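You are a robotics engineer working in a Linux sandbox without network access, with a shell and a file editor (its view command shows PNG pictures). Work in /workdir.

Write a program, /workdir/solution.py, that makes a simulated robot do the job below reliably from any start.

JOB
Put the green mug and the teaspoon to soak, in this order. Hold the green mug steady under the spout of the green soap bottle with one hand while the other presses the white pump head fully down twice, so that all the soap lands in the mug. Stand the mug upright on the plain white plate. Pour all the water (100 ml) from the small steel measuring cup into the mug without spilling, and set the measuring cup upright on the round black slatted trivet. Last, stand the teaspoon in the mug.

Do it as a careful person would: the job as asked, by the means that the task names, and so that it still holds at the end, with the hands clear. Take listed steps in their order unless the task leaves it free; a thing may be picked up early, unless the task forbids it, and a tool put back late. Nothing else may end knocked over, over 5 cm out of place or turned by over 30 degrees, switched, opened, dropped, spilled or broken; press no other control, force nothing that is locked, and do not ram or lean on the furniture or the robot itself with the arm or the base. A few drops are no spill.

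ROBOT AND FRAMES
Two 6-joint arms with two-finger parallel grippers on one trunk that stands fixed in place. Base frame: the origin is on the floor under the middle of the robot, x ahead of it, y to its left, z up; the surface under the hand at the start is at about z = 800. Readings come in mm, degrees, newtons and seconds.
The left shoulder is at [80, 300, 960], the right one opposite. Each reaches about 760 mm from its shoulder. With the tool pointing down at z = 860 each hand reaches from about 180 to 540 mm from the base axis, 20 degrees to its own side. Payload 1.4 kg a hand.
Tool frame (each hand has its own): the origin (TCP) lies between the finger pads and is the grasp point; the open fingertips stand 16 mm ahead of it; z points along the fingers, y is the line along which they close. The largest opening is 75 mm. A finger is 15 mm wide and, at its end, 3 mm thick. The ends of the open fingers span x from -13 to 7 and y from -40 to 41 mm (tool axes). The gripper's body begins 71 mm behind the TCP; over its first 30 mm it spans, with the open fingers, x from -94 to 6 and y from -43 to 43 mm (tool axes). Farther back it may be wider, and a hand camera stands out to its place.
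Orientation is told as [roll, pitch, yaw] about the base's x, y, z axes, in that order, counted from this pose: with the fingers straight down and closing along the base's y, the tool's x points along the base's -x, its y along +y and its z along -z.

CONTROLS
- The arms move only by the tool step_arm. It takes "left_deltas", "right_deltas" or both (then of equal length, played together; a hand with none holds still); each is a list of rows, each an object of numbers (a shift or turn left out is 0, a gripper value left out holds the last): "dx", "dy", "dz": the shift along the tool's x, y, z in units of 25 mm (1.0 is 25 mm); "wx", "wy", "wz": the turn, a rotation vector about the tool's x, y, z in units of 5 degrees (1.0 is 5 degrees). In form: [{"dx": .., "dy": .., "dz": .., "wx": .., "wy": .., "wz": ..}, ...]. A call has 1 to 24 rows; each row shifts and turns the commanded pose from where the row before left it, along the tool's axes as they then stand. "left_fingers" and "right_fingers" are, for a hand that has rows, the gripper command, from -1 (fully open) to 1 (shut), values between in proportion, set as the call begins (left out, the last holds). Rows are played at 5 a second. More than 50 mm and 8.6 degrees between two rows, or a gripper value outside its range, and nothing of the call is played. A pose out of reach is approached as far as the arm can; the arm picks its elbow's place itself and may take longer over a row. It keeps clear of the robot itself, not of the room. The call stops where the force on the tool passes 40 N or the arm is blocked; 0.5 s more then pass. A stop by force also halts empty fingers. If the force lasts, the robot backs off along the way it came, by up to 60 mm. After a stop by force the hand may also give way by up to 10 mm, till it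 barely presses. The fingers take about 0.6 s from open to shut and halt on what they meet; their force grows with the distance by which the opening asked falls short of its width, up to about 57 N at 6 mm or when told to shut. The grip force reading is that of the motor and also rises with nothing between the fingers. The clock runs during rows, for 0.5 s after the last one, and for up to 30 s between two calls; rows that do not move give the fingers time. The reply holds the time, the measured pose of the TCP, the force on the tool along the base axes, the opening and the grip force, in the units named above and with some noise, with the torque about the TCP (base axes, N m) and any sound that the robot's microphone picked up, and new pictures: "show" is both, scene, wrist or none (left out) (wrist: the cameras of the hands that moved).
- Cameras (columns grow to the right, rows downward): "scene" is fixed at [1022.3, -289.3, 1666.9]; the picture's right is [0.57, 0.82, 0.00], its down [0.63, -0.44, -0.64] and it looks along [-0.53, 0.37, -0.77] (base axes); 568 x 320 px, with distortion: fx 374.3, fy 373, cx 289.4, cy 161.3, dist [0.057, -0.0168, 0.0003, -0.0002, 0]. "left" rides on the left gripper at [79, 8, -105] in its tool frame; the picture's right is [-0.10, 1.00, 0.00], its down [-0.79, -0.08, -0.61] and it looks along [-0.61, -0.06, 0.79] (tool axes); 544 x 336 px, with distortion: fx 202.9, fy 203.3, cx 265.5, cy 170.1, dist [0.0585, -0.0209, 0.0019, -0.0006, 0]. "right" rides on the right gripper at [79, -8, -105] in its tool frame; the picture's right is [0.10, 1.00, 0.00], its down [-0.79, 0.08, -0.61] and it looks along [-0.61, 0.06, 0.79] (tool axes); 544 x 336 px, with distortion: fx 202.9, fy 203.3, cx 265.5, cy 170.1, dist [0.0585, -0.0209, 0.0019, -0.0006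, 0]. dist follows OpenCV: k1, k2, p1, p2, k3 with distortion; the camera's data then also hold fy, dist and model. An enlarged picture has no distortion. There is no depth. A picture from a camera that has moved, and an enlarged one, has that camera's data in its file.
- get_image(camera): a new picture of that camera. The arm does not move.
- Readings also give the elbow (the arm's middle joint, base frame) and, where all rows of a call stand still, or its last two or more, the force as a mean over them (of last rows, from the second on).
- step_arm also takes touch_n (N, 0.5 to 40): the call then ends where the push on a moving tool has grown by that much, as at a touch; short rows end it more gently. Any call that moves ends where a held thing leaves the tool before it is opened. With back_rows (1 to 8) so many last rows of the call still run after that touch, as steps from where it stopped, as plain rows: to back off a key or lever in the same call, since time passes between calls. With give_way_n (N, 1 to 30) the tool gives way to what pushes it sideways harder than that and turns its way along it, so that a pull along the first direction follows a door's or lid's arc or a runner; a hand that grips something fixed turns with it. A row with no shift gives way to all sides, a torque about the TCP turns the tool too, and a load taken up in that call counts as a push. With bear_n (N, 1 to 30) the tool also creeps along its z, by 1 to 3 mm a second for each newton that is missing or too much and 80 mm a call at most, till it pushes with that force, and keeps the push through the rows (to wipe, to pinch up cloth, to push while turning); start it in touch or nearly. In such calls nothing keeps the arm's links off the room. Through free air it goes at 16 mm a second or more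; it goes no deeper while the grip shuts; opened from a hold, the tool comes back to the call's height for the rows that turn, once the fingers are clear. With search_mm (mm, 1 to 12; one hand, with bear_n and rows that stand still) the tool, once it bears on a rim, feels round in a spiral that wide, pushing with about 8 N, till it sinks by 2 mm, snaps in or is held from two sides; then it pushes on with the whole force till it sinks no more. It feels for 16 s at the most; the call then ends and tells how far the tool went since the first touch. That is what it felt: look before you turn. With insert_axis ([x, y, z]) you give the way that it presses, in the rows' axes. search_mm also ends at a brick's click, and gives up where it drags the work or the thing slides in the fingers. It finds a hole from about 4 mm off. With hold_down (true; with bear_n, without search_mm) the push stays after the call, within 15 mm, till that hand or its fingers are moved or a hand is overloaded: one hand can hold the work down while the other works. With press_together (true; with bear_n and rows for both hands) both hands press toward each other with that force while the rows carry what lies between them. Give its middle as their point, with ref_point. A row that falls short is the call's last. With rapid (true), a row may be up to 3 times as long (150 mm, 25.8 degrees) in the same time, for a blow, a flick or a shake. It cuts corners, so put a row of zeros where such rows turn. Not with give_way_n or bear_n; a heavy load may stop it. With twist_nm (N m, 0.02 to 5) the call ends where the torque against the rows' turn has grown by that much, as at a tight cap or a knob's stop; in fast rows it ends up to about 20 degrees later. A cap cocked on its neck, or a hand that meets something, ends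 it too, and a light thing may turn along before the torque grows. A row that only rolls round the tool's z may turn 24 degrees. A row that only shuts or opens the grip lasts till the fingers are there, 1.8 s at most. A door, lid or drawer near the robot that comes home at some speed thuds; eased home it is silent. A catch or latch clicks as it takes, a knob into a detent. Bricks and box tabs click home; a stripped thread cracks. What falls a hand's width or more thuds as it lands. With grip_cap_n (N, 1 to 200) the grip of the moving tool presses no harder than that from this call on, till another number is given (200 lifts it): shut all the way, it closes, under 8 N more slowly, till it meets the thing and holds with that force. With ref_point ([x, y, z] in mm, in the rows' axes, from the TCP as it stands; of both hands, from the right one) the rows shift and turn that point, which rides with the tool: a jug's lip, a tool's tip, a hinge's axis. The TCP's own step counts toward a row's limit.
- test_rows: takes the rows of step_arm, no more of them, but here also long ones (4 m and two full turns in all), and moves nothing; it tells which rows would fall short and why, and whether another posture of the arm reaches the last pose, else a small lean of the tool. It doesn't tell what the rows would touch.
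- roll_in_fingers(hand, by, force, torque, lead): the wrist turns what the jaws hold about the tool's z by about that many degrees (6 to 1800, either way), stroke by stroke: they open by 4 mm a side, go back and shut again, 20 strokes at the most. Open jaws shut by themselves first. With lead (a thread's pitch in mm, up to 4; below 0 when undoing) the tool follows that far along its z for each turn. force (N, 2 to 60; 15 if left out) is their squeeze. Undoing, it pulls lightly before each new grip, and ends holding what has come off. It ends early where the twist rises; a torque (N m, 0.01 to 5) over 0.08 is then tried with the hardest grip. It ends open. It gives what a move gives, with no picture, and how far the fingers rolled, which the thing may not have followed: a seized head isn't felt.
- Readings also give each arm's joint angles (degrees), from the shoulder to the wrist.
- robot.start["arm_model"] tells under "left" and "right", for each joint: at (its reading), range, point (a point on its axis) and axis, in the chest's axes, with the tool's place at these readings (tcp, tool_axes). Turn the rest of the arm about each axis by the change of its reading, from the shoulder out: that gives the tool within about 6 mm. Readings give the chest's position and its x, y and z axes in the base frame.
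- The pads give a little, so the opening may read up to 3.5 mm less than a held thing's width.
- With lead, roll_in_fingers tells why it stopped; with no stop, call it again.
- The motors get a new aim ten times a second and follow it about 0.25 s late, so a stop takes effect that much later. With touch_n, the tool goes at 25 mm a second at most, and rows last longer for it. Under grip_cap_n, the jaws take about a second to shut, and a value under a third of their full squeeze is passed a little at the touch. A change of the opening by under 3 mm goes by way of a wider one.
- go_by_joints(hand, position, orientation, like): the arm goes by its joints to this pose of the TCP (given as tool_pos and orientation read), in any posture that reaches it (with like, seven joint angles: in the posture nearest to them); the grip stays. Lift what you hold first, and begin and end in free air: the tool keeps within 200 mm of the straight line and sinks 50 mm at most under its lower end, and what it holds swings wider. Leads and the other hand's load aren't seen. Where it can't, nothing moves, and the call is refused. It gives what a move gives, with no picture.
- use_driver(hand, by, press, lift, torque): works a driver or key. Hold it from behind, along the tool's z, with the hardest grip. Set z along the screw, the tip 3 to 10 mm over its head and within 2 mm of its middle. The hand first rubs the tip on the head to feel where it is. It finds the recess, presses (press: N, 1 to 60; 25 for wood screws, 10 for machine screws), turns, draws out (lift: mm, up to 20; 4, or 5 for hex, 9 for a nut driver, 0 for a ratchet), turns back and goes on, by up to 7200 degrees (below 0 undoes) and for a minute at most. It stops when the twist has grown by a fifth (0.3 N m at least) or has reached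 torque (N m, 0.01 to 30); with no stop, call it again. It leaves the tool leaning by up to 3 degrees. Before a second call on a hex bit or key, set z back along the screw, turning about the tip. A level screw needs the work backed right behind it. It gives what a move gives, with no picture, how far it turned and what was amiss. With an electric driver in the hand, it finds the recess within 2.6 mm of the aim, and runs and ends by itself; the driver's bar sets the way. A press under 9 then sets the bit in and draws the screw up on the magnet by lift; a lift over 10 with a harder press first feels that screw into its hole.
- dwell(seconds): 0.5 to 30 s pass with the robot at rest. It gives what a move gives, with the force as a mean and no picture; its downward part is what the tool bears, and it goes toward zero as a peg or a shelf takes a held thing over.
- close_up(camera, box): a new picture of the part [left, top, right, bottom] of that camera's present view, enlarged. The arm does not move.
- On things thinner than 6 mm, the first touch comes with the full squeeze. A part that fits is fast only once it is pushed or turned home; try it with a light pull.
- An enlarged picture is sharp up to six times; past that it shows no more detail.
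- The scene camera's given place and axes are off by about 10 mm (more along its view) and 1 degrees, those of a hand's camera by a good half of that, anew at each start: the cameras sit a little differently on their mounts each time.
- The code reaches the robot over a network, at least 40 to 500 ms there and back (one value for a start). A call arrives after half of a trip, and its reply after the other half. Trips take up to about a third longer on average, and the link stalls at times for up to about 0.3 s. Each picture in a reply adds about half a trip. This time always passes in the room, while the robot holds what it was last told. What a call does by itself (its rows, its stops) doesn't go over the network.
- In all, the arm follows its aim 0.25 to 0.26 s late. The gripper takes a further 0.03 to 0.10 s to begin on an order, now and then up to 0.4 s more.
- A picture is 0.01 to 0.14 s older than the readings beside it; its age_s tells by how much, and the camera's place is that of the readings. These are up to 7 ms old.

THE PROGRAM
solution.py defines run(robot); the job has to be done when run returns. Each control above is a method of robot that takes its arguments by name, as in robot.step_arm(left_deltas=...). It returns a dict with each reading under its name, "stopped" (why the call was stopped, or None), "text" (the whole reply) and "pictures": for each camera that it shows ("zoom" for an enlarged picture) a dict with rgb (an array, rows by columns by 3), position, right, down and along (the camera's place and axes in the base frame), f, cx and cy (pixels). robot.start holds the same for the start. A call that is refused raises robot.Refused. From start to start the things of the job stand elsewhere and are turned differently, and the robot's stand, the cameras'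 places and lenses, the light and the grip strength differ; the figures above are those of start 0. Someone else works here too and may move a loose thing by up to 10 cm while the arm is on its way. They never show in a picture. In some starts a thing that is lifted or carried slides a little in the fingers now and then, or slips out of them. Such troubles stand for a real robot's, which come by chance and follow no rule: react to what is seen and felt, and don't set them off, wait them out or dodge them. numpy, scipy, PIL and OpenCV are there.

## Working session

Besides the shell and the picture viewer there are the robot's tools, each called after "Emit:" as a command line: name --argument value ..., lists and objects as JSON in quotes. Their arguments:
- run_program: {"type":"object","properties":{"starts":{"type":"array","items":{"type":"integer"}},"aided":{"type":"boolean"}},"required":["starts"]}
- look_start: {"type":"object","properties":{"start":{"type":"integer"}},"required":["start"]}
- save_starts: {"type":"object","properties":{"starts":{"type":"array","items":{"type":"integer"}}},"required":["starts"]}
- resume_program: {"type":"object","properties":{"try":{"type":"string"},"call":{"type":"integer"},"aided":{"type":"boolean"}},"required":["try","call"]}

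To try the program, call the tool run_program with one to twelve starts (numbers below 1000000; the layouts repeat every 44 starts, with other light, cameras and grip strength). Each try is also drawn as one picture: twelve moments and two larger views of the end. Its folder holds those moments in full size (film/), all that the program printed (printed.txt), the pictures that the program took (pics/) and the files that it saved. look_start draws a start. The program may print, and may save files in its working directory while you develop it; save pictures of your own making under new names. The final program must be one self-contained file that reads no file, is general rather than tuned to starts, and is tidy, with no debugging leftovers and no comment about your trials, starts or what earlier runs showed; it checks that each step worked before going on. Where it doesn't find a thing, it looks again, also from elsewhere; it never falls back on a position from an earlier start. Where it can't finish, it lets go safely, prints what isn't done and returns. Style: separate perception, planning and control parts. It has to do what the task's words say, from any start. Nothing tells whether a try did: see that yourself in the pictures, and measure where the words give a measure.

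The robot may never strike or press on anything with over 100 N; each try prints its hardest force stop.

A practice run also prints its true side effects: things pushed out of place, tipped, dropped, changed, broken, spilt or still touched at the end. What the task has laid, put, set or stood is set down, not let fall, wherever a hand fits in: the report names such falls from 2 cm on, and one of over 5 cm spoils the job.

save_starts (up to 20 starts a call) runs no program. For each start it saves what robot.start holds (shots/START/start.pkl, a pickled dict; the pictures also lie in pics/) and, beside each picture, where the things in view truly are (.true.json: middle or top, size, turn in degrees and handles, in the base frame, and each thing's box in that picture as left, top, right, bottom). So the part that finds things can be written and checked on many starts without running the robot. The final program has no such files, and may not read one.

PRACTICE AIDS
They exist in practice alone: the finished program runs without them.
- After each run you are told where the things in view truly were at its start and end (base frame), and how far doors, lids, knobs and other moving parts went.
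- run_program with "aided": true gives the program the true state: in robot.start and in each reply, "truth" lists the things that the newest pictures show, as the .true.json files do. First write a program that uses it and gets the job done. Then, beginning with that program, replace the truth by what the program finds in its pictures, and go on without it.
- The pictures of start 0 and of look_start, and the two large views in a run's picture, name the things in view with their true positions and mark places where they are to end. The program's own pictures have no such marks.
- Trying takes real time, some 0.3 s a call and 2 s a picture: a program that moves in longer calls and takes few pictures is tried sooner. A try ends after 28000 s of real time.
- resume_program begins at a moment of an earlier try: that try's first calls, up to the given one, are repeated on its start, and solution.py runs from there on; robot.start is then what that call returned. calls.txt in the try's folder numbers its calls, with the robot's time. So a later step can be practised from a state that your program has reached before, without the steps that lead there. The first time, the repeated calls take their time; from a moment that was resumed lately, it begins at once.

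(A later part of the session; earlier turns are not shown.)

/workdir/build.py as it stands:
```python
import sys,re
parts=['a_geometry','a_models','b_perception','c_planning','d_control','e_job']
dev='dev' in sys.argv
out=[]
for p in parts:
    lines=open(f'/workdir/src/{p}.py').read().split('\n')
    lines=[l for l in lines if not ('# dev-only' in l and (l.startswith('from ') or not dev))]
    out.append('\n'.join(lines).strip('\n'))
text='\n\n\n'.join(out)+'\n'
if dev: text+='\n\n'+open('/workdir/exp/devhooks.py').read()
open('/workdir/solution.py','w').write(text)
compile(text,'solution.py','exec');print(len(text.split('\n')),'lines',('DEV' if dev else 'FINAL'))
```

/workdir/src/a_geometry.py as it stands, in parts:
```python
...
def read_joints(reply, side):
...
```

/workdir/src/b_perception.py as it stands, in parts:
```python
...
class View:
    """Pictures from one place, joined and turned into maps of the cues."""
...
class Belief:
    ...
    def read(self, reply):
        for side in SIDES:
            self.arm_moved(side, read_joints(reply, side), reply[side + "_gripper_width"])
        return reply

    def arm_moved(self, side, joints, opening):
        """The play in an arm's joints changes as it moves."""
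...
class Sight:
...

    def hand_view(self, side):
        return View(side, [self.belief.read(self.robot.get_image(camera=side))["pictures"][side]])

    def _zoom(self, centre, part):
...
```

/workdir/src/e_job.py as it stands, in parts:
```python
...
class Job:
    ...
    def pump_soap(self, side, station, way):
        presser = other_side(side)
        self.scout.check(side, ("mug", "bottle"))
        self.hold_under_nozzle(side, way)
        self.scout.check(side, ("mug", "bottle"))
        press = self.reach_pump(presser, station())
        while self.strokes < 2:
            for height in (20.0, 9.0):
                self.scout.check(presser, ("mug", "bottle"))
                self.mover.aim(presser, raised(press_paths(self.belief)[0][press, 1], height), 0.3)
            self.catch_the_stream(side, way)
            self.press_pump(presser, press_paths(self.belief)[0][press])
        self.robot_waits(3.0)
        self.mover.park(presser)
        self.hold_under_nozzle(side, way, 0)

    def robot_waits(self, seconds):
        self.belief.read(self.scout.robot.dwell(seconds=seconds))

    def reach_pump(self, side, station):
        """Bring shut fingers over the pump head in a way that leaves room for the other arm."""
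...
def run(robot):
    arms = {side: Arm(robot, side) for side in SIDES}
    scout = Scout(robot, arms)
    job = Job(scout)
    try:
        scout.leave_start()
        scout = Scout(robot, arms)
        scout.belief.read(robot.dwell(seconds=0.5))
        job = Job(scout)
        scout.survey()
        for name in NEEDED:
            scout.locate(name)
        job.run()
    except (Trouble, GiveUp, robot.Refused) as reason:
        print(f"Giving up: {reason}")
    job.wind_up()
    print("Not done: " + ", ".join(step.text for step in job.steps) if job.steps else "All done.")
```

Emit:
run_program --starts '[3,25,4,1]' --aided true

```text
start 3: the program ran to its end; ended at 46 s after 27 calls; force stops 0; side effects: none; picture: runs/026_start3/film.png
truly, at the start (base frame, mm): mug middle [415.0, 80.0, 847.0], turned 176.0 degrees; soap pump middle [569.0, 0.0, 965.0], slid to -0.0 (shut 0.0, open 13.0); side plate middle [405.0, -227.0, 810.0], turned 114.0 degrees; measuring cup middle [478.0, 280.0, 826.0], turned 94.0 degrees; trivet middle [754.0, 113.0, 809.0], turned -75.0 degrees; teaspoon middle [617.0, 338.0, 807.0], turned 61.0 degrees; kitchen roll middle [370.0, -450.0, 915.0], turned 90.0 degrees; soap bottle middle [580.0, 0.0, 866.0], turned 0.0 degrees; measuring jug middle [780.0, 350.0, 872.0], turned 50.0 degrees; plastic cup middle [773.0, -224.0, 841.0], turned 65.0 degrees; small tray middle [767.0, -174.0, 810.0], turned 90.0 degrees; frying pan middle [736.0, -416.0, 840.0], turned 109.0 degrees
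truly, at the end (base frame, mm): mug middle [415.0, 80.0, 847.0], turned 176.0 degrees; soap pump middle [569.0, 0.0, 965.0], slid to -0.0 (shut 0.0, open 13.0); side plate middle [405.0, -227.0, 810.0], turned 114.0 degrees; measuring cup middle [478.0, 280.0, 826.0], turned 94.0 degrees; trivet middle [754.0, 113.0, 809.0], turned -75.0 degrees; teaspoon middle [617.0, 338.0, 807.0], turned 61.0 degrees; kitchen roll middle [370.0, -450.0, 915.0], turned 90.0 degrees
truly, parts that move: soap pump slides from 0 (shut) to 13 (open) mm: -0 at the start, -0 to -0 on the way, -0 at the end
CRASH  "solution.py", line 680, in read
    self.arm_moved(side, read_joints(reply, side), reply[side + "_gripper_width"])
                         ~~~~~~~~~~~^^^^^^^^^^^^^
  File "solution.py", line 199, in read_joints
    rotation = Rotation.from_euler("xyz", reply[side + "_orientation"], degrees=True)
                                          ~~~~~^^^^^^^^^^^^^^^^^^^^^^^
KeyError: 'left_orientation'

start 25: the program ran to its end; ended at 53 s after 27 calls; force stops 0; side effects: none; picture: runs/026_start25/film.png
truly, at the start (base frame, mm): mug middle [402.0, 38.0, 847.0], turned -158.0 degrees; soap pump middle [569.0, 0.0, 965.0], slid to -0.0 (shut 0.0, open 13.0); side plate middle [392.0, -213.0, 810.0], turned -139.0 degrees; measuring cup middle [409.0, 258.0, 826.0], turned 125.0 degrees; trivet middle [741.0, 85.0, 809.0], turned 173.0 degrees; teaspoon middle [560.0, 354.0, 807.0], turned 89.0 degrees; kitchen roll middle [370.0, -450.0, 915.0], turned 90.0 degrees; soap bottle middle [580.0, 0.0, 866.0], turned 0.0 degrees; plastic cup middle [773.0, -224.0, 841.0], turned 65.0 degrees; measuring jug middle [780.0, 350.0, 872.0], turned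 50.0 degrees; small tray middle [767.0, -174.0, 810.0], turned 90.0 degrees; frying pan middle [736.0, -416.0, 840.0], turned 109.0 degrees
truly, at the end (base frame, mm): mug middle [402.0, 38.0, 847.0], turned -158.0 degrees; soap pump middle [569.0, 0.0, 965.0], slid to -0.0 (shut 0.0, open 13.0); side plate middle [392.0, -213.0, 810.0], turned -139.0 degrees; measuring cup middle [409.0, 258.0, 826.0], turned 125.0 degrees; trivet middle [741.0, 85.0, 809.0], turned 173.0 degrees; teaspoon middle [560.0, 354.0, 807.0], turned 89.0 degrees; kitchen roll middle [370.0, -450.0, 915.0], turned 90.0 degrees
truly, parts that move: soap pump slides from 0 (shut) to 13 (open) mm: -0 at the start, -0 to -0 on the way, -0 at the end
CRASH  "solution.py", line 680, in read
    self.arm_moved(side, read_joints(reply, side), reply[side + "_gripper_width"])
                         ~~~~~~~~~~~^^^^^^^^^^^^^
  File "solution.py", line 199, in read_joints
    rotation = Rotation.from_euler("xyz", reply[side + "_orientation"], degrees=True)
                                          ~~~~~^^^^^^^^^^^^^^^^^^^^^^^
KeyError: 'left_orientation'

start 4: the program ran to its end; ended at 54 s after 27 calls; force stops 0; side effects: none; picture: runs/026_start4/film.png
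truly, at the start (base frame, mm): mug middle [561.0, -152.0, 847.0], turned -130.0 degrees; soap pump middle [756.0, -22.0, 965.0], slid to -0.0 (shut 0.0, open 13.0); side plate middle [768.0, -304.0, 810.0], turned -48.0 degrees; measuring cup middle [477.0, 1.0, 826.0], turned 152.0 degrees; trivet middle [771.0, 177.0, 809.0], turned 135.0 degrees; teaspoon middle [557.0, 140.0, 807.0], turned 11.0 degrees; measuring jug middle [658.0, 375.0, 872.0], turned 95.0 degrees
truly, at the end (base frame, mm): mug middle [561.0, -152.0, 847.0], turned -130.0 degrees; soap pump middle [756.0, -22.0, 965.0], slid to -0.0 (shut 0.0, open 13.0); side plate middle [768.0, -304.0, 810.0], turned -48.0 degrees; measuring cup middle [477.0, 1.0, 826.0], turned 152.0 degrees; trivet middle [771.0, 177.0, 809.0], turned 135.0 degrees; teaspoon middle [557.0, 140.0, 807.0], turned 11.0 degrees; measuring jug middle [658.0, 375.0, 872.0], turned 95.0 degrees
truly, parts that move: soap pump slides from 0 (shut) to 13 (open) mm: -0 at the start, -0 to -0 on the way, -0 at the end
CRASH  "solution.py", line 680, in read
    self.arm_moved(side, read_joints(reply, side), reply[side + "_gripper_width"])
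                         ~~~~~~~~~~~^^^^^^^^^^^^^
  File "solution.py", line 199, in read_joints
    rotation = Rotation.from_euler("xyz", reply[side + "_orientation"], degrees=True)
                                          ~~~~~^^^^^^^^^^^^^^^^^^^^^^^
KeyError: 'left_orientation'

start 1: the program ran to its end; ended at 50 s after 28 calls; force stops 0; side effects: none; picture: runs/026_start1/film.png
truly, at the start (base frame, mm): mug middle [313.0, -251.0, 847.0], turned 129.0 degrees; soap pump middle [519.0, -250.0, 965.0], slid to -0.0 (shut 0.0, open 13.0); side plate middle [329.0, -475.0, 810.0], turned 24.0 degrees; measuring cup middle [304.0, 42.0, 826.0], turned 138.0 degrees; trivet middle [727.0, -155.0, 809.0], turned 93.0 degrees; teaspoon middle [576.0, 59.0, 807.0], turned -68.0 degrees; soap bottle middle [530.0, -250.0, 866.0], turned 0.0 degrees; small tray middle [717.0, -424.0, 810.0], turned 90.0 degrees; plastic cup middle [723.0, -474.0, 841.0], turned 65.0 degrees; measuring jug middle [730.0, 100.0, 872.0], turned 50.0 degrees; kitchen roll middle [320.0, -700.0, 915.0], turned 90.0 degrees
truly, at the end (base frame, mm): mug middle [313.0, -251.0, 847.0], turned 129.0 degrees; soap pump middle [519.0, -250.0, 965.0], slid to -0.0 (shut 0.0, open 13.0); side plate middle [329.0, -475.0, 810.0], turned 24.0 degrees; measuring cup middle [304.0, 42.0, 826.0], turned 138.0 degrees; trivet middle [727.0, -155.0, 809.0], turned 93.0 degrees; teaspoon middle [576.0, 59.0, 807.0], turned -68.0 degrees; kitchen roll middle [320.0, -700.0, 915.0], turned 90.0 degrees; soap bottle middle [530.0, -250.0, 866.0], turned 0.0 degrees
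truly, parts that move: soap pump slides from 0 (shut) to 13 (open) mm: -0 at the start, -0 to -0 on the way, -0 at the end
CRASH  "solution.py", line 680, in read
    self.arm_moved(side, read_joints(reply, side), reply[side + "_gripper_width"])
                         ~~~~~~~~~~~^^^^^^^^^^^^^
  File "solution.py", line 199, in read_joints
    rotation = Rotation.from_euler("xyz", reply[side + "_orientation"], degrees=True)
                                          ~~~~~^^^^^^^^^^^^^^^^^^^^^^^
KeyError: 'left_orientation'
```

```bash
cd /workdir; cat > tools/sub.py <<'E'
def sub(path, old, new, count=1):
    path='/workdir/'+path if not path.startswith('/') else path
    s=open(path).read(); assert s.count(old)==count,(path,old[:80],s.count(old)); open(path,'w').write(s.replace(old,new))
A,M,B,C,D,E='src/a_geometry.py','src/a_models.py','src/b_perception.py','src/c_planning.py','src/d_control.py','src/e_job.py'
H='exp/devhooks.py'
E
PYTHONPATH=tools python3 - <<'X'
from sub import *
sub(B,'''        return View(side, [self.belief.read(self.robot.get_image(camera=side))["pictures"][side]])
''','''        self.rest(0.5)
        return View(side, [self.robot.get_image(camera=side)["pictures"][side]])
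''')
sub(B,'''    def hand_view(self, side):''','''    def rest(self, seconds):
        self.belief.read(self.robot.dwell(seconds=seconds))

    def hand_view(self, side):''')
sub(B,'''            self.arm_moved(side, read_joints(reply, side), reply[side + "_gripper_width"])
        return reply
''','''            self.arm_moved(side, read_joints(reply, side), reply[side + "_gripper_width"])
''')
sub(E,'''    def robot_waits(self, seconds):
        self.belief.read(self.scout.robot.dwell(seconds=seconds))

''','')
sub(E,'self.robot_waits(','self.sight.rest(',3)
sub(E,'scout.belief.read(robot.dwell(seconds=0.5))','scout.sight.rest(0.5)')
X
python3 build.py dev; cat runs/026_start1/log.txt | cut -c1-200
```

```text
2125 lines DEV
   0.0    view 1 scene  
   0.0    find scene bottle True 0.54/1.0 err[-1  2  0] y0 tilt 0/0
   0.0    find scene trivet True 0.97/1.0 err[2 8 0] y0 tilt 0/0
   0.0    find scene mug True 0.74/1.0 err[-4  5  1] y0 tilt 0/0
   0.0    find scene roll False 0.43/0.6 
   0.0    view 2 left bottle:0.58/1.0/0,0.58/1.0/0,- trivet:0.97/1.0/0,0.89/0.6/1 mug:0.74/1.0/0,0.74/1.0/0,- 
   0.0    find left roll False 0.38/0.3 
   0.0    view 3 right mug:0.65/0.5/1 
   0.0    find right roll False 0.45/0.3 
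  14.1       step l 6 [398.4 300.9 885.7] w 19.6 F [-0.1  0.1 -0.3] 
  18.2       step l 17 [ 400.2  301.2 1092.3] w 19.6 F [ 5.3 -0.1  3.2] 
  20.4       step r 6 [ 399.3 -302.3  875.2] w 19.6 F [-0.1  0.1  1.2] 
  22.3       step r 6 [ 377.8 -337.   872.9] w 19.6 F [4.  1.1 0.2] 
  26.5       step r 18 [ 377.  -336.4 1092.9] w 19.6 F [ 0.7  0.1 -0.2] 
  26.5     route left 1 gaps [38.5 60. ] to [ 39.  -33.7 100.5  68.2  -2.9  -2.9]
  29.3       step l 11 [ 229.6  428.9 1129.8] w 19.6 F [ 0.5 -2.7  0. ] 
  29.3     route right 1 gaps [38.3 60. ] to [-39.  -33.7 100.5  68.2   2.9   2.9]
  32.0       step r 11 [ 229.5 -428.1 1130.3] w 19.6 F [ 0.4 -1.9  2.6] 
  33.3    find scene bottle False 0.39/1.0 
  33.3    find scene trivet True 0.97/1.0 err[-4 11  0] y0 tilt 0/0
  33.3    find scene mug True 0.73/1.0 err[-11   3   1] y0 tilt 0/0
  33.3    find scene roll False 0.41/1.0 
  33.3    find scene jug True 0.71/1.0 
  33.3    find scene plate True 0.49/1.0 err[-8  3  0] y0 tilt 0/0
  33.3    find scene cup True 0.63/1.0 err[-10   8   0] y1 tilt 0/0
  33.3    find scene spoon True 0.80/1.0 err[-6  7  0] y0 tilt 0/0
  33.3     route left 1 gaps [60.  38.6] to [ 18.2 -17.7  94.1  79.6   0.7   1.6]
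  49.8       step l 8 [ 270.6  370.7 1088.8] w 19.6 F [-2.4  0.2 -2.8] 
Traceback (most recent call last):
  File "solution.py", line 2122, in run
    try: _run(_Proxy(robot))
         ~~~~^^^^^^^^^^^^^^^
  File "solution.py", line 2037, in run
    scout.survey()
    ~~~~~~~~~~~~^^
  File "solution.py", line 2077, in g
    r=f(self,*a,**k)
  File "solution.py", line 1669, in survey
    view = sight.hand_view(side)
  File "solution.py", line 771, in hand_view
    return View(side, [self.belief.read(self.robot.get_image(camera=side))["pictures"][side]])
                       ~~~~~~~~~~~~~~~~^^^^^^^^^^^^^^^^^^^^^^^^^^^^^^^^^^^
  File "solution.py", line 680, in read
    self.arm_moved(side, read_joints(reply, side), reply[side + "_gripper_width"])
                         ~~~~~~~~~~~^^^^^^^^^^^^^
  File "solution.py", line 199, in read_joints
    rotation = Rotation.from_euler("xyz", reply[side + "_orientation"], degrees=True)
                                          ~~~~~^^^^^^^^^^^^^^^^^^^^^^^
KeyError: 'left_orientation'
  49.8 cpu 24.889581175
```

Emit:
run_program --starts '[3,25,4]' --aided true

```text
start 3: the program ran to its end; ended at 400 s after 258 calls; force stops 0; side effects: none; picture: runs/027_start3/film.png
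truly, at the start (base frame, mm): mug middle [415.0, 80.0, 847.0], turned 176.0 degrees; soap pump middle [569.0, 0.0, 965.0], slid to -0.0 (shut 0.0, open 13.0); side plate middle [405.0, -227.0, 810.0], turned 114.0 degrees; measuring cup middle [478.0, 280.0, 826.0], turned 94.0 degrees; trivet middle [754.0, 113.0, 809.0], turned -75.0 degrees; teaspoon middle [617.0, 338.0, 807.0], turned 61.0 degrees; kitchen roll middle [370.0, -450.0, 915.0], turned 90.0 degrees; soap bottle middle [580.0, 0.0, 866.0], turned 0.0 degrees; measuring jug middle [780.0, 350.0, 872.0], turned 50.0 degrees; plastic cup middle [773.0, -224.0, 841.0], turned 65.0 degrees; small tray middle [767.0, -174.0, 810.0], turned 90.0 degrees; frying pan middle [736.0, -416.0, 840.0], turned 109.0 degrees
truly, at the end (base frame, mm): mug middle [390.0, -219.0, 854.0], turned 151.0 degrees; soap pump middle [569.0, 0.0, 965.0], slid to -0.0 (shut 0.0, open 13.0); side plate middle [405.0, -227.0, 810.0], turned 114.0 degrees; measuring cup middle [717.0, 122.0, 844.0], turned 165.0 degrees; trivet middle [754.0, 113.0, 809.0], turned -75.0 degrees; teaspoon middle [401.0, -249.0, 877.0], turned 86.0 degrees; kitchen roll middle [370.0, -450.0, 915.0], turned 90.0 degrees
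truly, parts that move: soap pump slides from 0 (shut) to 13 (open) mm: -0 at the start, -0 to 2.3 on the way, -0 at the end; thermometer button slides from 0 (shut) to 2 (open) mm: -0 at the start, -0 to -0 on the way, -0 at the end
All done.

start 25: the program ran to its end; ended at 435 s after 255 calls; force stops 0; side effects: none; picture: runs/027_start25/film.png
truly, at the start (base frame, mm): mug middle [402.0, 38.0, 847.0], turned -158.0 degrees; soap pump middle [569.0, 0.0, 965.0], slid to -0.0 (shut 0.0, open 13.0); side plate middle [392.0, -213.0, 810.0], turned -139.0 degrees; measuring cup middle [409.0, 258.0, 826.0], turned 125.0 degrees; trivet middle [741.0, 85.0, 809.0], turned 173.0 degrees; teaspoon middle [560.0, 354.0, 807.0], turned 89.0 degrees; kitchen roll middle [370.0, -450.0, 915.0], turned 90.0 degrees; soap bottle middle [580.0, 0.0, 866.0], turned 0.0 degrees; plastic cup middle [773.0, -224.0, 841.0], turned 65.0 degrees; measuring jug middle [780.0, 350.0, 872.0], turned 50.0 degrees; small tray middle [767.0, -174.0, 810.0], turned 90.0 degrees; frying pan middle [736.0, -416.0, 840.0], turned 109.0 degrees
truly, at the end (base frame, mm): mug middle [378.0, -206.0, 854.0], turned 149.0 degrees; soap pump middle [569.0, 0.0, 965.0], slid to -0.0 (shut 0.0, open 13.0); side plate middle [392.0, -213.0, 810.0], turned -139.0 degrees; measuring cup middle [700.0, 96.0, 844.0], turned 165.0 degrees; trivet middle [741.0, 85.0, 809.0], turned 173.0 degrees; teaspoon middle [409.0, -231.0, 878.0], turned 131.0 degrees; kitchen roll middle [370.0, -450.0, 915.0], turned 90.0 degrees
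truly, parts that move: soap pump slides from 0 (shut) to 13 (open) mm: -0 at the start, -0 to 3 on the way, -0 at the end
All done.

start 4: the program ran to its end; ended at 796 s after 496 calls; force stops 0; side effects: none; picture: runs/027_start4/film.png
truly, at the start (base frame, mm): mug middle [561.0, -152.0, 847.0], turned -130.0 degrees; soap pump middle [756.0, -22.0, 965.0], slid to -0.0 (shut 0.0, open 13.0); side plate middle [768.0, -304.0, 810.0], turned -48.0 degrees; measuring cup middle [477.0, 1.0, 826.0], turned 152.0 degrees; trivet middle [771.0, 177.0, 809.0], turned 135.0 degrees; teaspoon middle [557.0, 140.0, 807.0], turned 11.0 degrees; measuring jug middle [658.0, 375.0, 872.0], turned 95.0 degrees
truly, at the end (base frame, mm): mug middle [711.0, -292.0, 854.0], turned 170.0 degrees; soap pump middle [756.0, -22.0, 965.0], slid to -0.0 (shut 0.0, open 13.0); side plate middle [765.0, -306.0, 810.0], turned -51.0 degrees; measuring cup middle [733.0, 187.0, 844.0], turned 165.0 degrees; trivet middle [771.0, 177.0, 809.0], turned 135.0 degrees; teaspoon middle [754.0, -387.0, 819.0], turned 70.0 degrees
truly, parts that move: soap pump slides from 0 (shut) to 13 (open) mm: -0 at the start, -0 to 2.6 on the way, -0 at the end
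measuring cup on the trivet: the left arm was stopped: stopped in row 8 (left hand): the held thing left the tool; the commanded pose is now the measured one
teaspoon in the mug: the right arm was stopped: stopped in row 9 (right hand): the held thing left the tool; the commanded pose is now the measured one
teaspoon in the mug: something holds the right hand up
teaspoon in the mug: the mug has been moved
All done.
```

```bash
cd /workdir; grep -v "   view" runs/027_start3/log.txt | cut -c1-170 | sed -n 18,175p
```

```text
  27.9    find scene plate True 0.96/1.0 err[-3  0  0] y0 tilt 0/0
  27.9    find scene cup True 0.87/1.0 err[-2  2  0] y0 tilt 0/0
  27.9    find scene spoon True 0.80/1.0 err[-1  4  0] y0 tilt 0/0
  27.9     route left 1 gaps [60.  38.6] to [ 18.2 -17.7  94.1  79.6   0.7   1.6]
  44.0       step l 8 [ 270.2  370.  1089.4] w 20.1 F [-1.6  1.6  0.1] 
  45.0     route left 1 gaps [36.9 36.9] to [ -4.8 -19.7  95.3  80.4  -2.1  -4.8]
  47.6       step l 8 [ 267.8  279.4 1089.9] w 20.1 F [ 3.  -2.   3.8] 
  48.7     route left 1 gaps [37.3 37.1] to [-35.9 -14.8  92.1  78.7  -1.7  -3.7]
  51.2       step l 8 [ 251.7  160.7 1089.8] w 20.1 F [-0.2  1.3 -1.1] 
  52.3     route left 1 gaps [36.1 60. ] to [ 39.  -33.7 100.5  68.2  -2.9  -2.9]
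  56.4       step l 16 [ 229.3  428.1 1130. ] w 20.1 F [ 1.4 -0.5  1. ] 
  56.4     route right 1 gaps [60.  38.6] to [-18.2 -17.7  94.1  79.6  -0.7  -1.6]
  58.6       step r 8 [ 270.3 -371.3 1089.2] w 20.1 F [-1.6 -0.3 -2. ] 
  59.7     route right 1 gaps [42.5 42.4] to [  4.8 -19.7  95.3  80.4   2.1   4.8]
  62.2       step r 8 [ 268.3 -280.4 1090.2] w 20.1 F [ 1.3 -1.4  0.9] 
  63.3     route right 1 gaps [43.1 43.2] to [ 35.9 -14.8  92.1  78.7   1.7   3.7]
  65.8       step r 8 [ 251.9 -160.7 1089.2] w 20.1 F [-1.8 -3.  -5.6] 
  66.9     route right 1 gaps [43.4 60. ] to [-39.  -33.7 100.5  68.2   2.9   2.9]
  71.0       step r 16 [ 229.  -428.  1129.7] w 20.1 F [ 0.9  2.7 -1.2] 
  71.0   have bottle [582.5   0.6] 179 True err[3 1 0] y0 tilt 0/0
  71.0   have trivet [754.9 113.9] 0 True err[1 1 0] y0 tilt 0/0
  71.0   have mug [434.2  80.4] 175 True err[0 2 0] y0 tilt 0/0
  71.0   have roll [ 370.8 -450.8] 0 True 
  71.0   have jug [774.6 341.3] 0 True 
  71.0   have plate [ 405.7 -227.3] 0 True err[1 0 0] y0 tilt 0/0
  71.0   have cup [482.4 240.5] 93 True err[2 4 0] y0 tilt 0/0
  71.0   have spoon [642.1 382.9] -118 True err[2 4 0] y0 tilt 0/0
  71.0   cal left [-0.  -0.  -0.   2.3  0.6 -0.6] [ 8.6 -0.   0.1]
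  71.0   cal right [ 0.1 -0.3 -0.2 -2.3 -0.1  1.6] [-11.5  -2.   -0.2]
  73.8       step r 6 [ 229.1 -428.  1129.8] w 44.1 F [0.5 0.6 2.3] 
  73.8     route right 2 gaps [60.  21.7] to [ 62.5  34.   87.3  29.9 -51.2 -53.5]
  78.8       step r 21 [418.1  41.4 983. ] w 44.1 F [-2.3 -6.7 -2. ] 
  80.6       step r 6 [380.3  80.8 907.9] w 44.1 F [1.1 2.4 2.6] 
  80.6 PICK mug right 2 [2.  2.1 2.1]
  81.7    find right jug False 0.46/0.9 
  81.7   check right {'mug': True} | mug err[0 1 0] y0 tilt 0/0
  84.4       step r 5 [377.5  79.2 903.1] w 44.1 F [ 1.5  6.5 -0.6] 
  85.4       step r 2 [377.1  79.5 908.1] w 44.1 F [ 2.1  5.1 -0.3] 
  85.4     settled right miss 0.5 W -0.1
  86.4   check right {'mug': True} | mug err[0 1 0] y0 tilt 0/0
  89.1       step r 7 [375.3  79.7 870.3] w 44.1 F [ 0.  -0.5  1.7] 
  90.1       step r 2 [377.2  77.4 865.1] w 44.1 F [-1.3 -3.4  0.6] 
  91.1       step r 2 [375.2  79.7 863.3] w 44.1 F [-0.7 -5.1 -0.4] 
  92.0       step r 2 [376.3  78.6 863.1] w 44.1 F [ 0.9  3.4 -1. ] 
  92.0     settled right miss 2.9 W 0.3
  93.1    find right jug False 0.38/0.8 
  93.1   check right {'mug': True} | mug err[0 1 0] y0 tilt 0/0
  95.2       step r 2 [376.1  77.4 860.6] w 44.1 F [ 1.1  4.4 -1.3] 
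  96.5       step r 4 [374.8  80.2 865.7] w 44.1 F [-0.2 -2.5 -1.3] 
  96.5     settled right miss 1.7 W 0.7
  98.7       step r 6 [375.3  80.9 866.3] w 13.5 F [1.8 3.4 0.2] 
 100.9       step r 7 [375.4  80.7 869.4] w 13.5 F [ 0.4 -1.3 -5.5] 
 103.1       step r 8 [375.9  79.9 914.5] w 13.5 F [ 0.1 -0.3 -5.4] 
 104.2   check right {'mug': True} | mug err[0 1 2] y0 tilt 0/0
 104.2     route right 2 gaps [50.  24.1] to [ 19.9  22.4 113.1   3.1  41.8  32.3]
 109.6       step r 19 [363.2  60.8 894.5] w 13.5 F [ 2.1  2.8 -3.5] 
 114.0       step r 19 [352.1  53.6 955.9] w 13.5 F [-3.4 -0.5 -3.6] 
 116.8       step r 11 [448.9 -58.5 888.6] w 13.5 F [-3.5 -0.4 -0.5] 
 116.8 BROUGHT mug SoapStation () 6 2.0
 117.8   check right {'mug': True, 'bottle': True} | mug err[ 2 -1  1] y0 tilt 1/2 | bottle err[2 0 0] y0 tilt 0/0
 120.5       step r 7 [475.9 -60.8 889.3] w 13.5 F [-6.6 -1.4 -2.3] 
 121.6       step r 2 [475.7 -61.3 887.3] w 13.5 F [-2.9 -0.3 -1.8] 
 121.6     settled right miss 1.5 W 3.2
 122.6   check right {'mug': True, 'bottle': True} | mug err[ 2 -1  1] y0 tilt 0/1 | bottle err[2 0 0] y0 tilt 0/0
 125.8       step l 6 [ 230.1  428.4 1128.7] w 0.9 F [-0.9 -0.4 -2.1] 
 125.8     route left 1 gaps [60.  24.4] to [-31.4  40.4  52.5  37.1   4.7   5.6]
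 130.6       step l 21 [ 573.9   -3.7 1024.2] w 0.9 F [1.  0.7 1.3] 
 131.6   check left {'mug': True, 'bottle': True} | mug err[ 3 -2  2] y0 tilt 0/1 | bottle err[ 3 -1  0] y0 tilt 0/0
 133.8       step l 5 [ 572.7   -5.6 1015.6] w 0.9 F [ 4.7 -2.   1.5] 
 134.8       step l 2 [ 572.1   -4.2 1016.4] w 0.9 F [ 5.7 -3.4  0.8] 
 135.8       step l 2 [ 571.2   -4.1 1018.1] w 0.9 F [-0.4  0.6 -1.9] 
 135.8     settled left miss 1.6 W 0.3
 136.9   check left {'mug': True, 'bottle': True} | mug err[ 2 -1  2] y0 tilt 0/1 | bottle err[ 3 -1  0] y0 tilt 0/0
 139.1       step l 5 [ 572.6   -3.5 1008.6] w 0.9 F [ 5.  -3.4  2.2] 
 139.1     settled left miss 0.7 W 0.1
 140.2   check right {'mug': True, 'bottle': True} | mug err[ 3 -1  2] y0 tilt 0/1 | bottle err[ 3 -1  0] y0 tilt 0/0
 144.1       step l 13 [ 578.2   -7.7 1000.2] w 0.9 F [ 6.9 -5.7  4.2] 
 144.1   on_pump True [ 6.8 -4.5  0.7] tilt 48
 149.1       step l 22 [ 575.4   -5.8 1001. ] w 0.9 F [-6.9  4.  -2.9] 
 149.1   on_pump True [ 3.9 -2.7  1.6] tilt 48
 151.7       step l 10 [ 571.    -3.  1029.6] w 0.9 F [-7.6  4.6 -3.7] 
 152.8   check left {'mug': True, 'bottle': True} | mug err[ 2 -1  2] y0 tilt 0/1 | bottle err[ 3 -1  0] y0 tilt 0/0
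 155.0       step l 5 [ 571.3   -2.9 1023.6] w 0.9 F [ 0.8 -0.7  1.4] 
 156.0       step l 2 [ 572.7   -1.8 1019.2] w 0.9 F [-2.   0.6 -0.3] 
 156.0     settled left miss 1.1 W -0.2
 157.0   check left {'mug': True, 'bottle': True} | mug err[ 2 -1  2] y0 tilt 0/1 | bottle err[ 3 -1  0] y0 tilt 0/0
 159.2       step l 5 [ 573.3   -1.6 1006.5] w 0.9 F [ 8. -5.  3.] 
 160.2       step l 2 [ 572.9   -2.2 1008.2] w 0.9 F [-2.   1.1 -4.3] 
 160.2     settled left miss 0.6 W 0.3
 161.3   check right {'mug': True, 'bottle': True} | mug err[ 3 -1  2] y0 tilt 0/1 | bottle err[ 3 -1  0] y0 tilt 0/0
 165.6       step l 15 [ 578.3   -6.8 1000.2] w 0.9 F [ 5.4 -3.6  3.6] 
 165.6   on_pump True [ 6.4 -4.9  0.9] tilt 48
 170.6       step l 22 [ 576.4   -5.5 1000.6] w 0.9 F [-0.8  0.6 -0.3] 
 170.6   on_pump True [ 4.6 -3.6  1.4] tilt 48
 173.2       step l 10 [ 572.    -1.9 1029.2] w 0.9 F [-1.2 -0.1  0.4] 
 176.8     route left 1 gaps [24.6 60. ] to [ 39.  -33.7 100.5  68.2  -2.9  -2.9]
 181.6       step l 21 [ 227.9  426.8 1131.2] w 0.9 F [ 1.9 -0.9  2.4] 
 183.7       step r 8 [450.2 -59.9 881.2] w 13.5 F [ 5.1  0.3 -3.9] 
 184.7       step r 2 [449.5 -60.4 884.7] w 13.5 F [ 3.2  0.4 -5.1] 
 184.7     settled right miss 1.4 W 3.2
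 184.7     route right 2 gaps [24.5 35.8] to [ 40.   -6.4 137.4  19.8 -53.2 -56. ]
 189.1       step r 18 [ 399.7 -149.4  926.3] w 13.5 F [ 4.   0.6 -4.6] 
 193.3       step r 18 [ 337.  -262.4 1003.3] w 13.5 F [ 2.   3.4 -3.2] 
 195.7       step r 9 [ 357.  -197.3  918.7] w 13.5 F [ 0.9  0.  -0.3] 
 195.7 BROUGHT mug Station ('plate',) 10 0.0
 196.8    find right roll False 0.44/1.0 
 196.8   check right {'mug': True, 'plate': True} | mug err[1 0 1] y0 tilt 2/2 | plate err[2 0 0] y0 tilt 0/0
 199.5       step r 5 [ 356.2 -198.   899.2] w 13.5 F [ 0.7  1.  -0.4] 
 199.5     settled right miss 0.6 W 3.0
 200.6    find right roll False 0.44/1.0 
 200.6   check right {'mug': True, 'plate': True} | mug err[1 1 0] y0 tilt 1/1 | plate err[2 0 0] y0 tilt 0/0
 203.4       step r 7 [ 356.9 -198.1  878.2] w 13.5 F [-1.   0.2 -1.3] 
 203.4     settled right miss 1.7 W 3.1
 206.2       step r 11 [ 354.8 -199.4  867.7] w 13.5 F [-1.4 -2.4  3.9] 
 207.6       step r 4 [ 355.1 -199.3  867.7] w 13.5 F [-1.7 -3.1  4.5] 
 210.4       step r 6 [ 355.2 -199.4  867.8] w 44.5 F [-0.1  0.1  0.5] 
 212.8       step r 9 [ 357.7 -198.6  920.8] w 44.5 F [-0.5  0.5 -2.6] 
 213.9    find right roll False 0.39/0.9 
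 213.9   check right {'mug': True, 'plate': True} | mug err[ 2  1 -1] y0 tilt 0/0 | plate err[2 0 0] y0 tilt 0/0
 213.9     route right 2 gaps [21.6 60. ] to [-39.  -33.7 100.5  68.2   2.9   2.9]
 216.9       step r 7 [ 394.7 -257.6 1046.1] w 44.5 F [1.7 2.3 0.3] 
 220.3       step r 14 [ 231.8 -429.4 1132.3] w 44.5 F [ 0.1  1.4 -5.6] 
 222.3       step l 6 [ 226.7  425.8 1129.4] w 44.3 F [0.7 0.3 2.6] 
 222.3     route left 1 gaps [60.  33.3] to [  17.1   40.5   74.    78.3  -48.6 -109.1]
 225.7       step l 14 [ 351.3  420.  1053. ] w 44.3 F [-3.2 -2.  -3.7] 
 229.1       step l 14 [477.  324.9 903.7] w 44.3 F [-5.3 -1.5 -1.1] 
 229.1 PICK cup left 4 [1.4 2.  inf]
 230.1   check left {'cup': True} | cup err[0 3 0] y0 tilt 0/0
 232.3       step l 5 [471.9 324.3 891.5] w 44.3 F [0.3 1.1 0.7] 
 232.3     settled left miss 1.4 W 0.6
 233.4   check left {'cup': True} | cup err[0 3 0] y0 tilt 0/0
 235.8       step l 6 [473.4 324.8 852.6] w 44.3 F [3.2 2.2 0.4] 
 236.9       step l 2 [473.1 326.5 851.1] w 44.3 F [2.4 1.3 0.3] 
 236.9     settled left miss 1.6 W 0.0
 238.0   check left {'cup': True} | cup err[0 3 0] y0 tilt 0/0
 239.6       step l 2 [472.9 326.2 850. ] w 44.3 F [-5.1 -3.  -0.2] 
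 239.6     settled left miss 0.7 W 0.2
 241.6       step l 6 [474.4 327.  850. ] w 18.2 F [-3.3 -3.3 -0.3] 
 243.2       step l 5 [472.1 325.8 852. ] w 18.2 F [-1.5 -1.6 -3.1] 
 245.4       step l 8 [472.9 326.2 896.6] w 18.2 F [ 1.2  0.3 -3.3] 
 246.4   check left {'cup': True} | cup err[0 2 1] y0 tilt 1/1
 246.4     route left 4 gaps [48.5  9.5] to [-75.   45.   54.9  43.7  39.4  43.2]
 252.5       step l 23 [578.5 197.7 982. ] w 18.2 F [-1.7  1.2 -3.8] 
 255.5       step l 12 [ 608.8  319.2 1062.8] w 18.2 F [-12.3  -1.8  -8.2] 
 260.7       step l 23 [ 405.2  -91.  1077.4] w 18.2 F [-2.9  5.  -3. ] 
 263.7       step l 12 [ 285.8 -224.1  969.7] w 18.2 F [-1.8  8.2 -2.6] 
 263.7 BROUGHT cup PourStation ('mug',) 87 0.2
 264.8    find left roll False 0.44/1.0 
 264.8   check left {'cup': True, 'mug': True} | cup err[-1  1  1] y0 tilt 0/1 | mug err[ 1  1 -1] y0 tilt 0/0
 267.2       step l 5 [ 287.1 -225.3  984.7] w 18.2 F [-0.4  8.  -3.9] 
 268.2       step l 2 [ 286.6 -226.6  983.1] w 18.2 F [ 1.2  1.7 -2.9] 
 269.2       step l 2 [ 288.  -225.8  981.3] w 18.2 F [ 0.7 -4.1 -0.8] 
 270.1       step l 2 [ 286.  -223.8  978.4] w 18.2 F [ 1.3 -5.4 -0.5] 
 270.1     settled left miss 3.4 W 1.7
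 271.2    find left roll False 0.42/1.0 
 271.2   check left {'cup': True, 'mug': True} | cup err[-1  0  0] y0 tilt 0/1 | mug err[ 1  1 -1] y-1 tilt 0/0
 275.2       step l 13 [ 292.4 -222.4 1004.5] w 18.2 F [ 2.5 -6.7  0.4] 
 275.2     settled left miss 1.3 W 1.8
```

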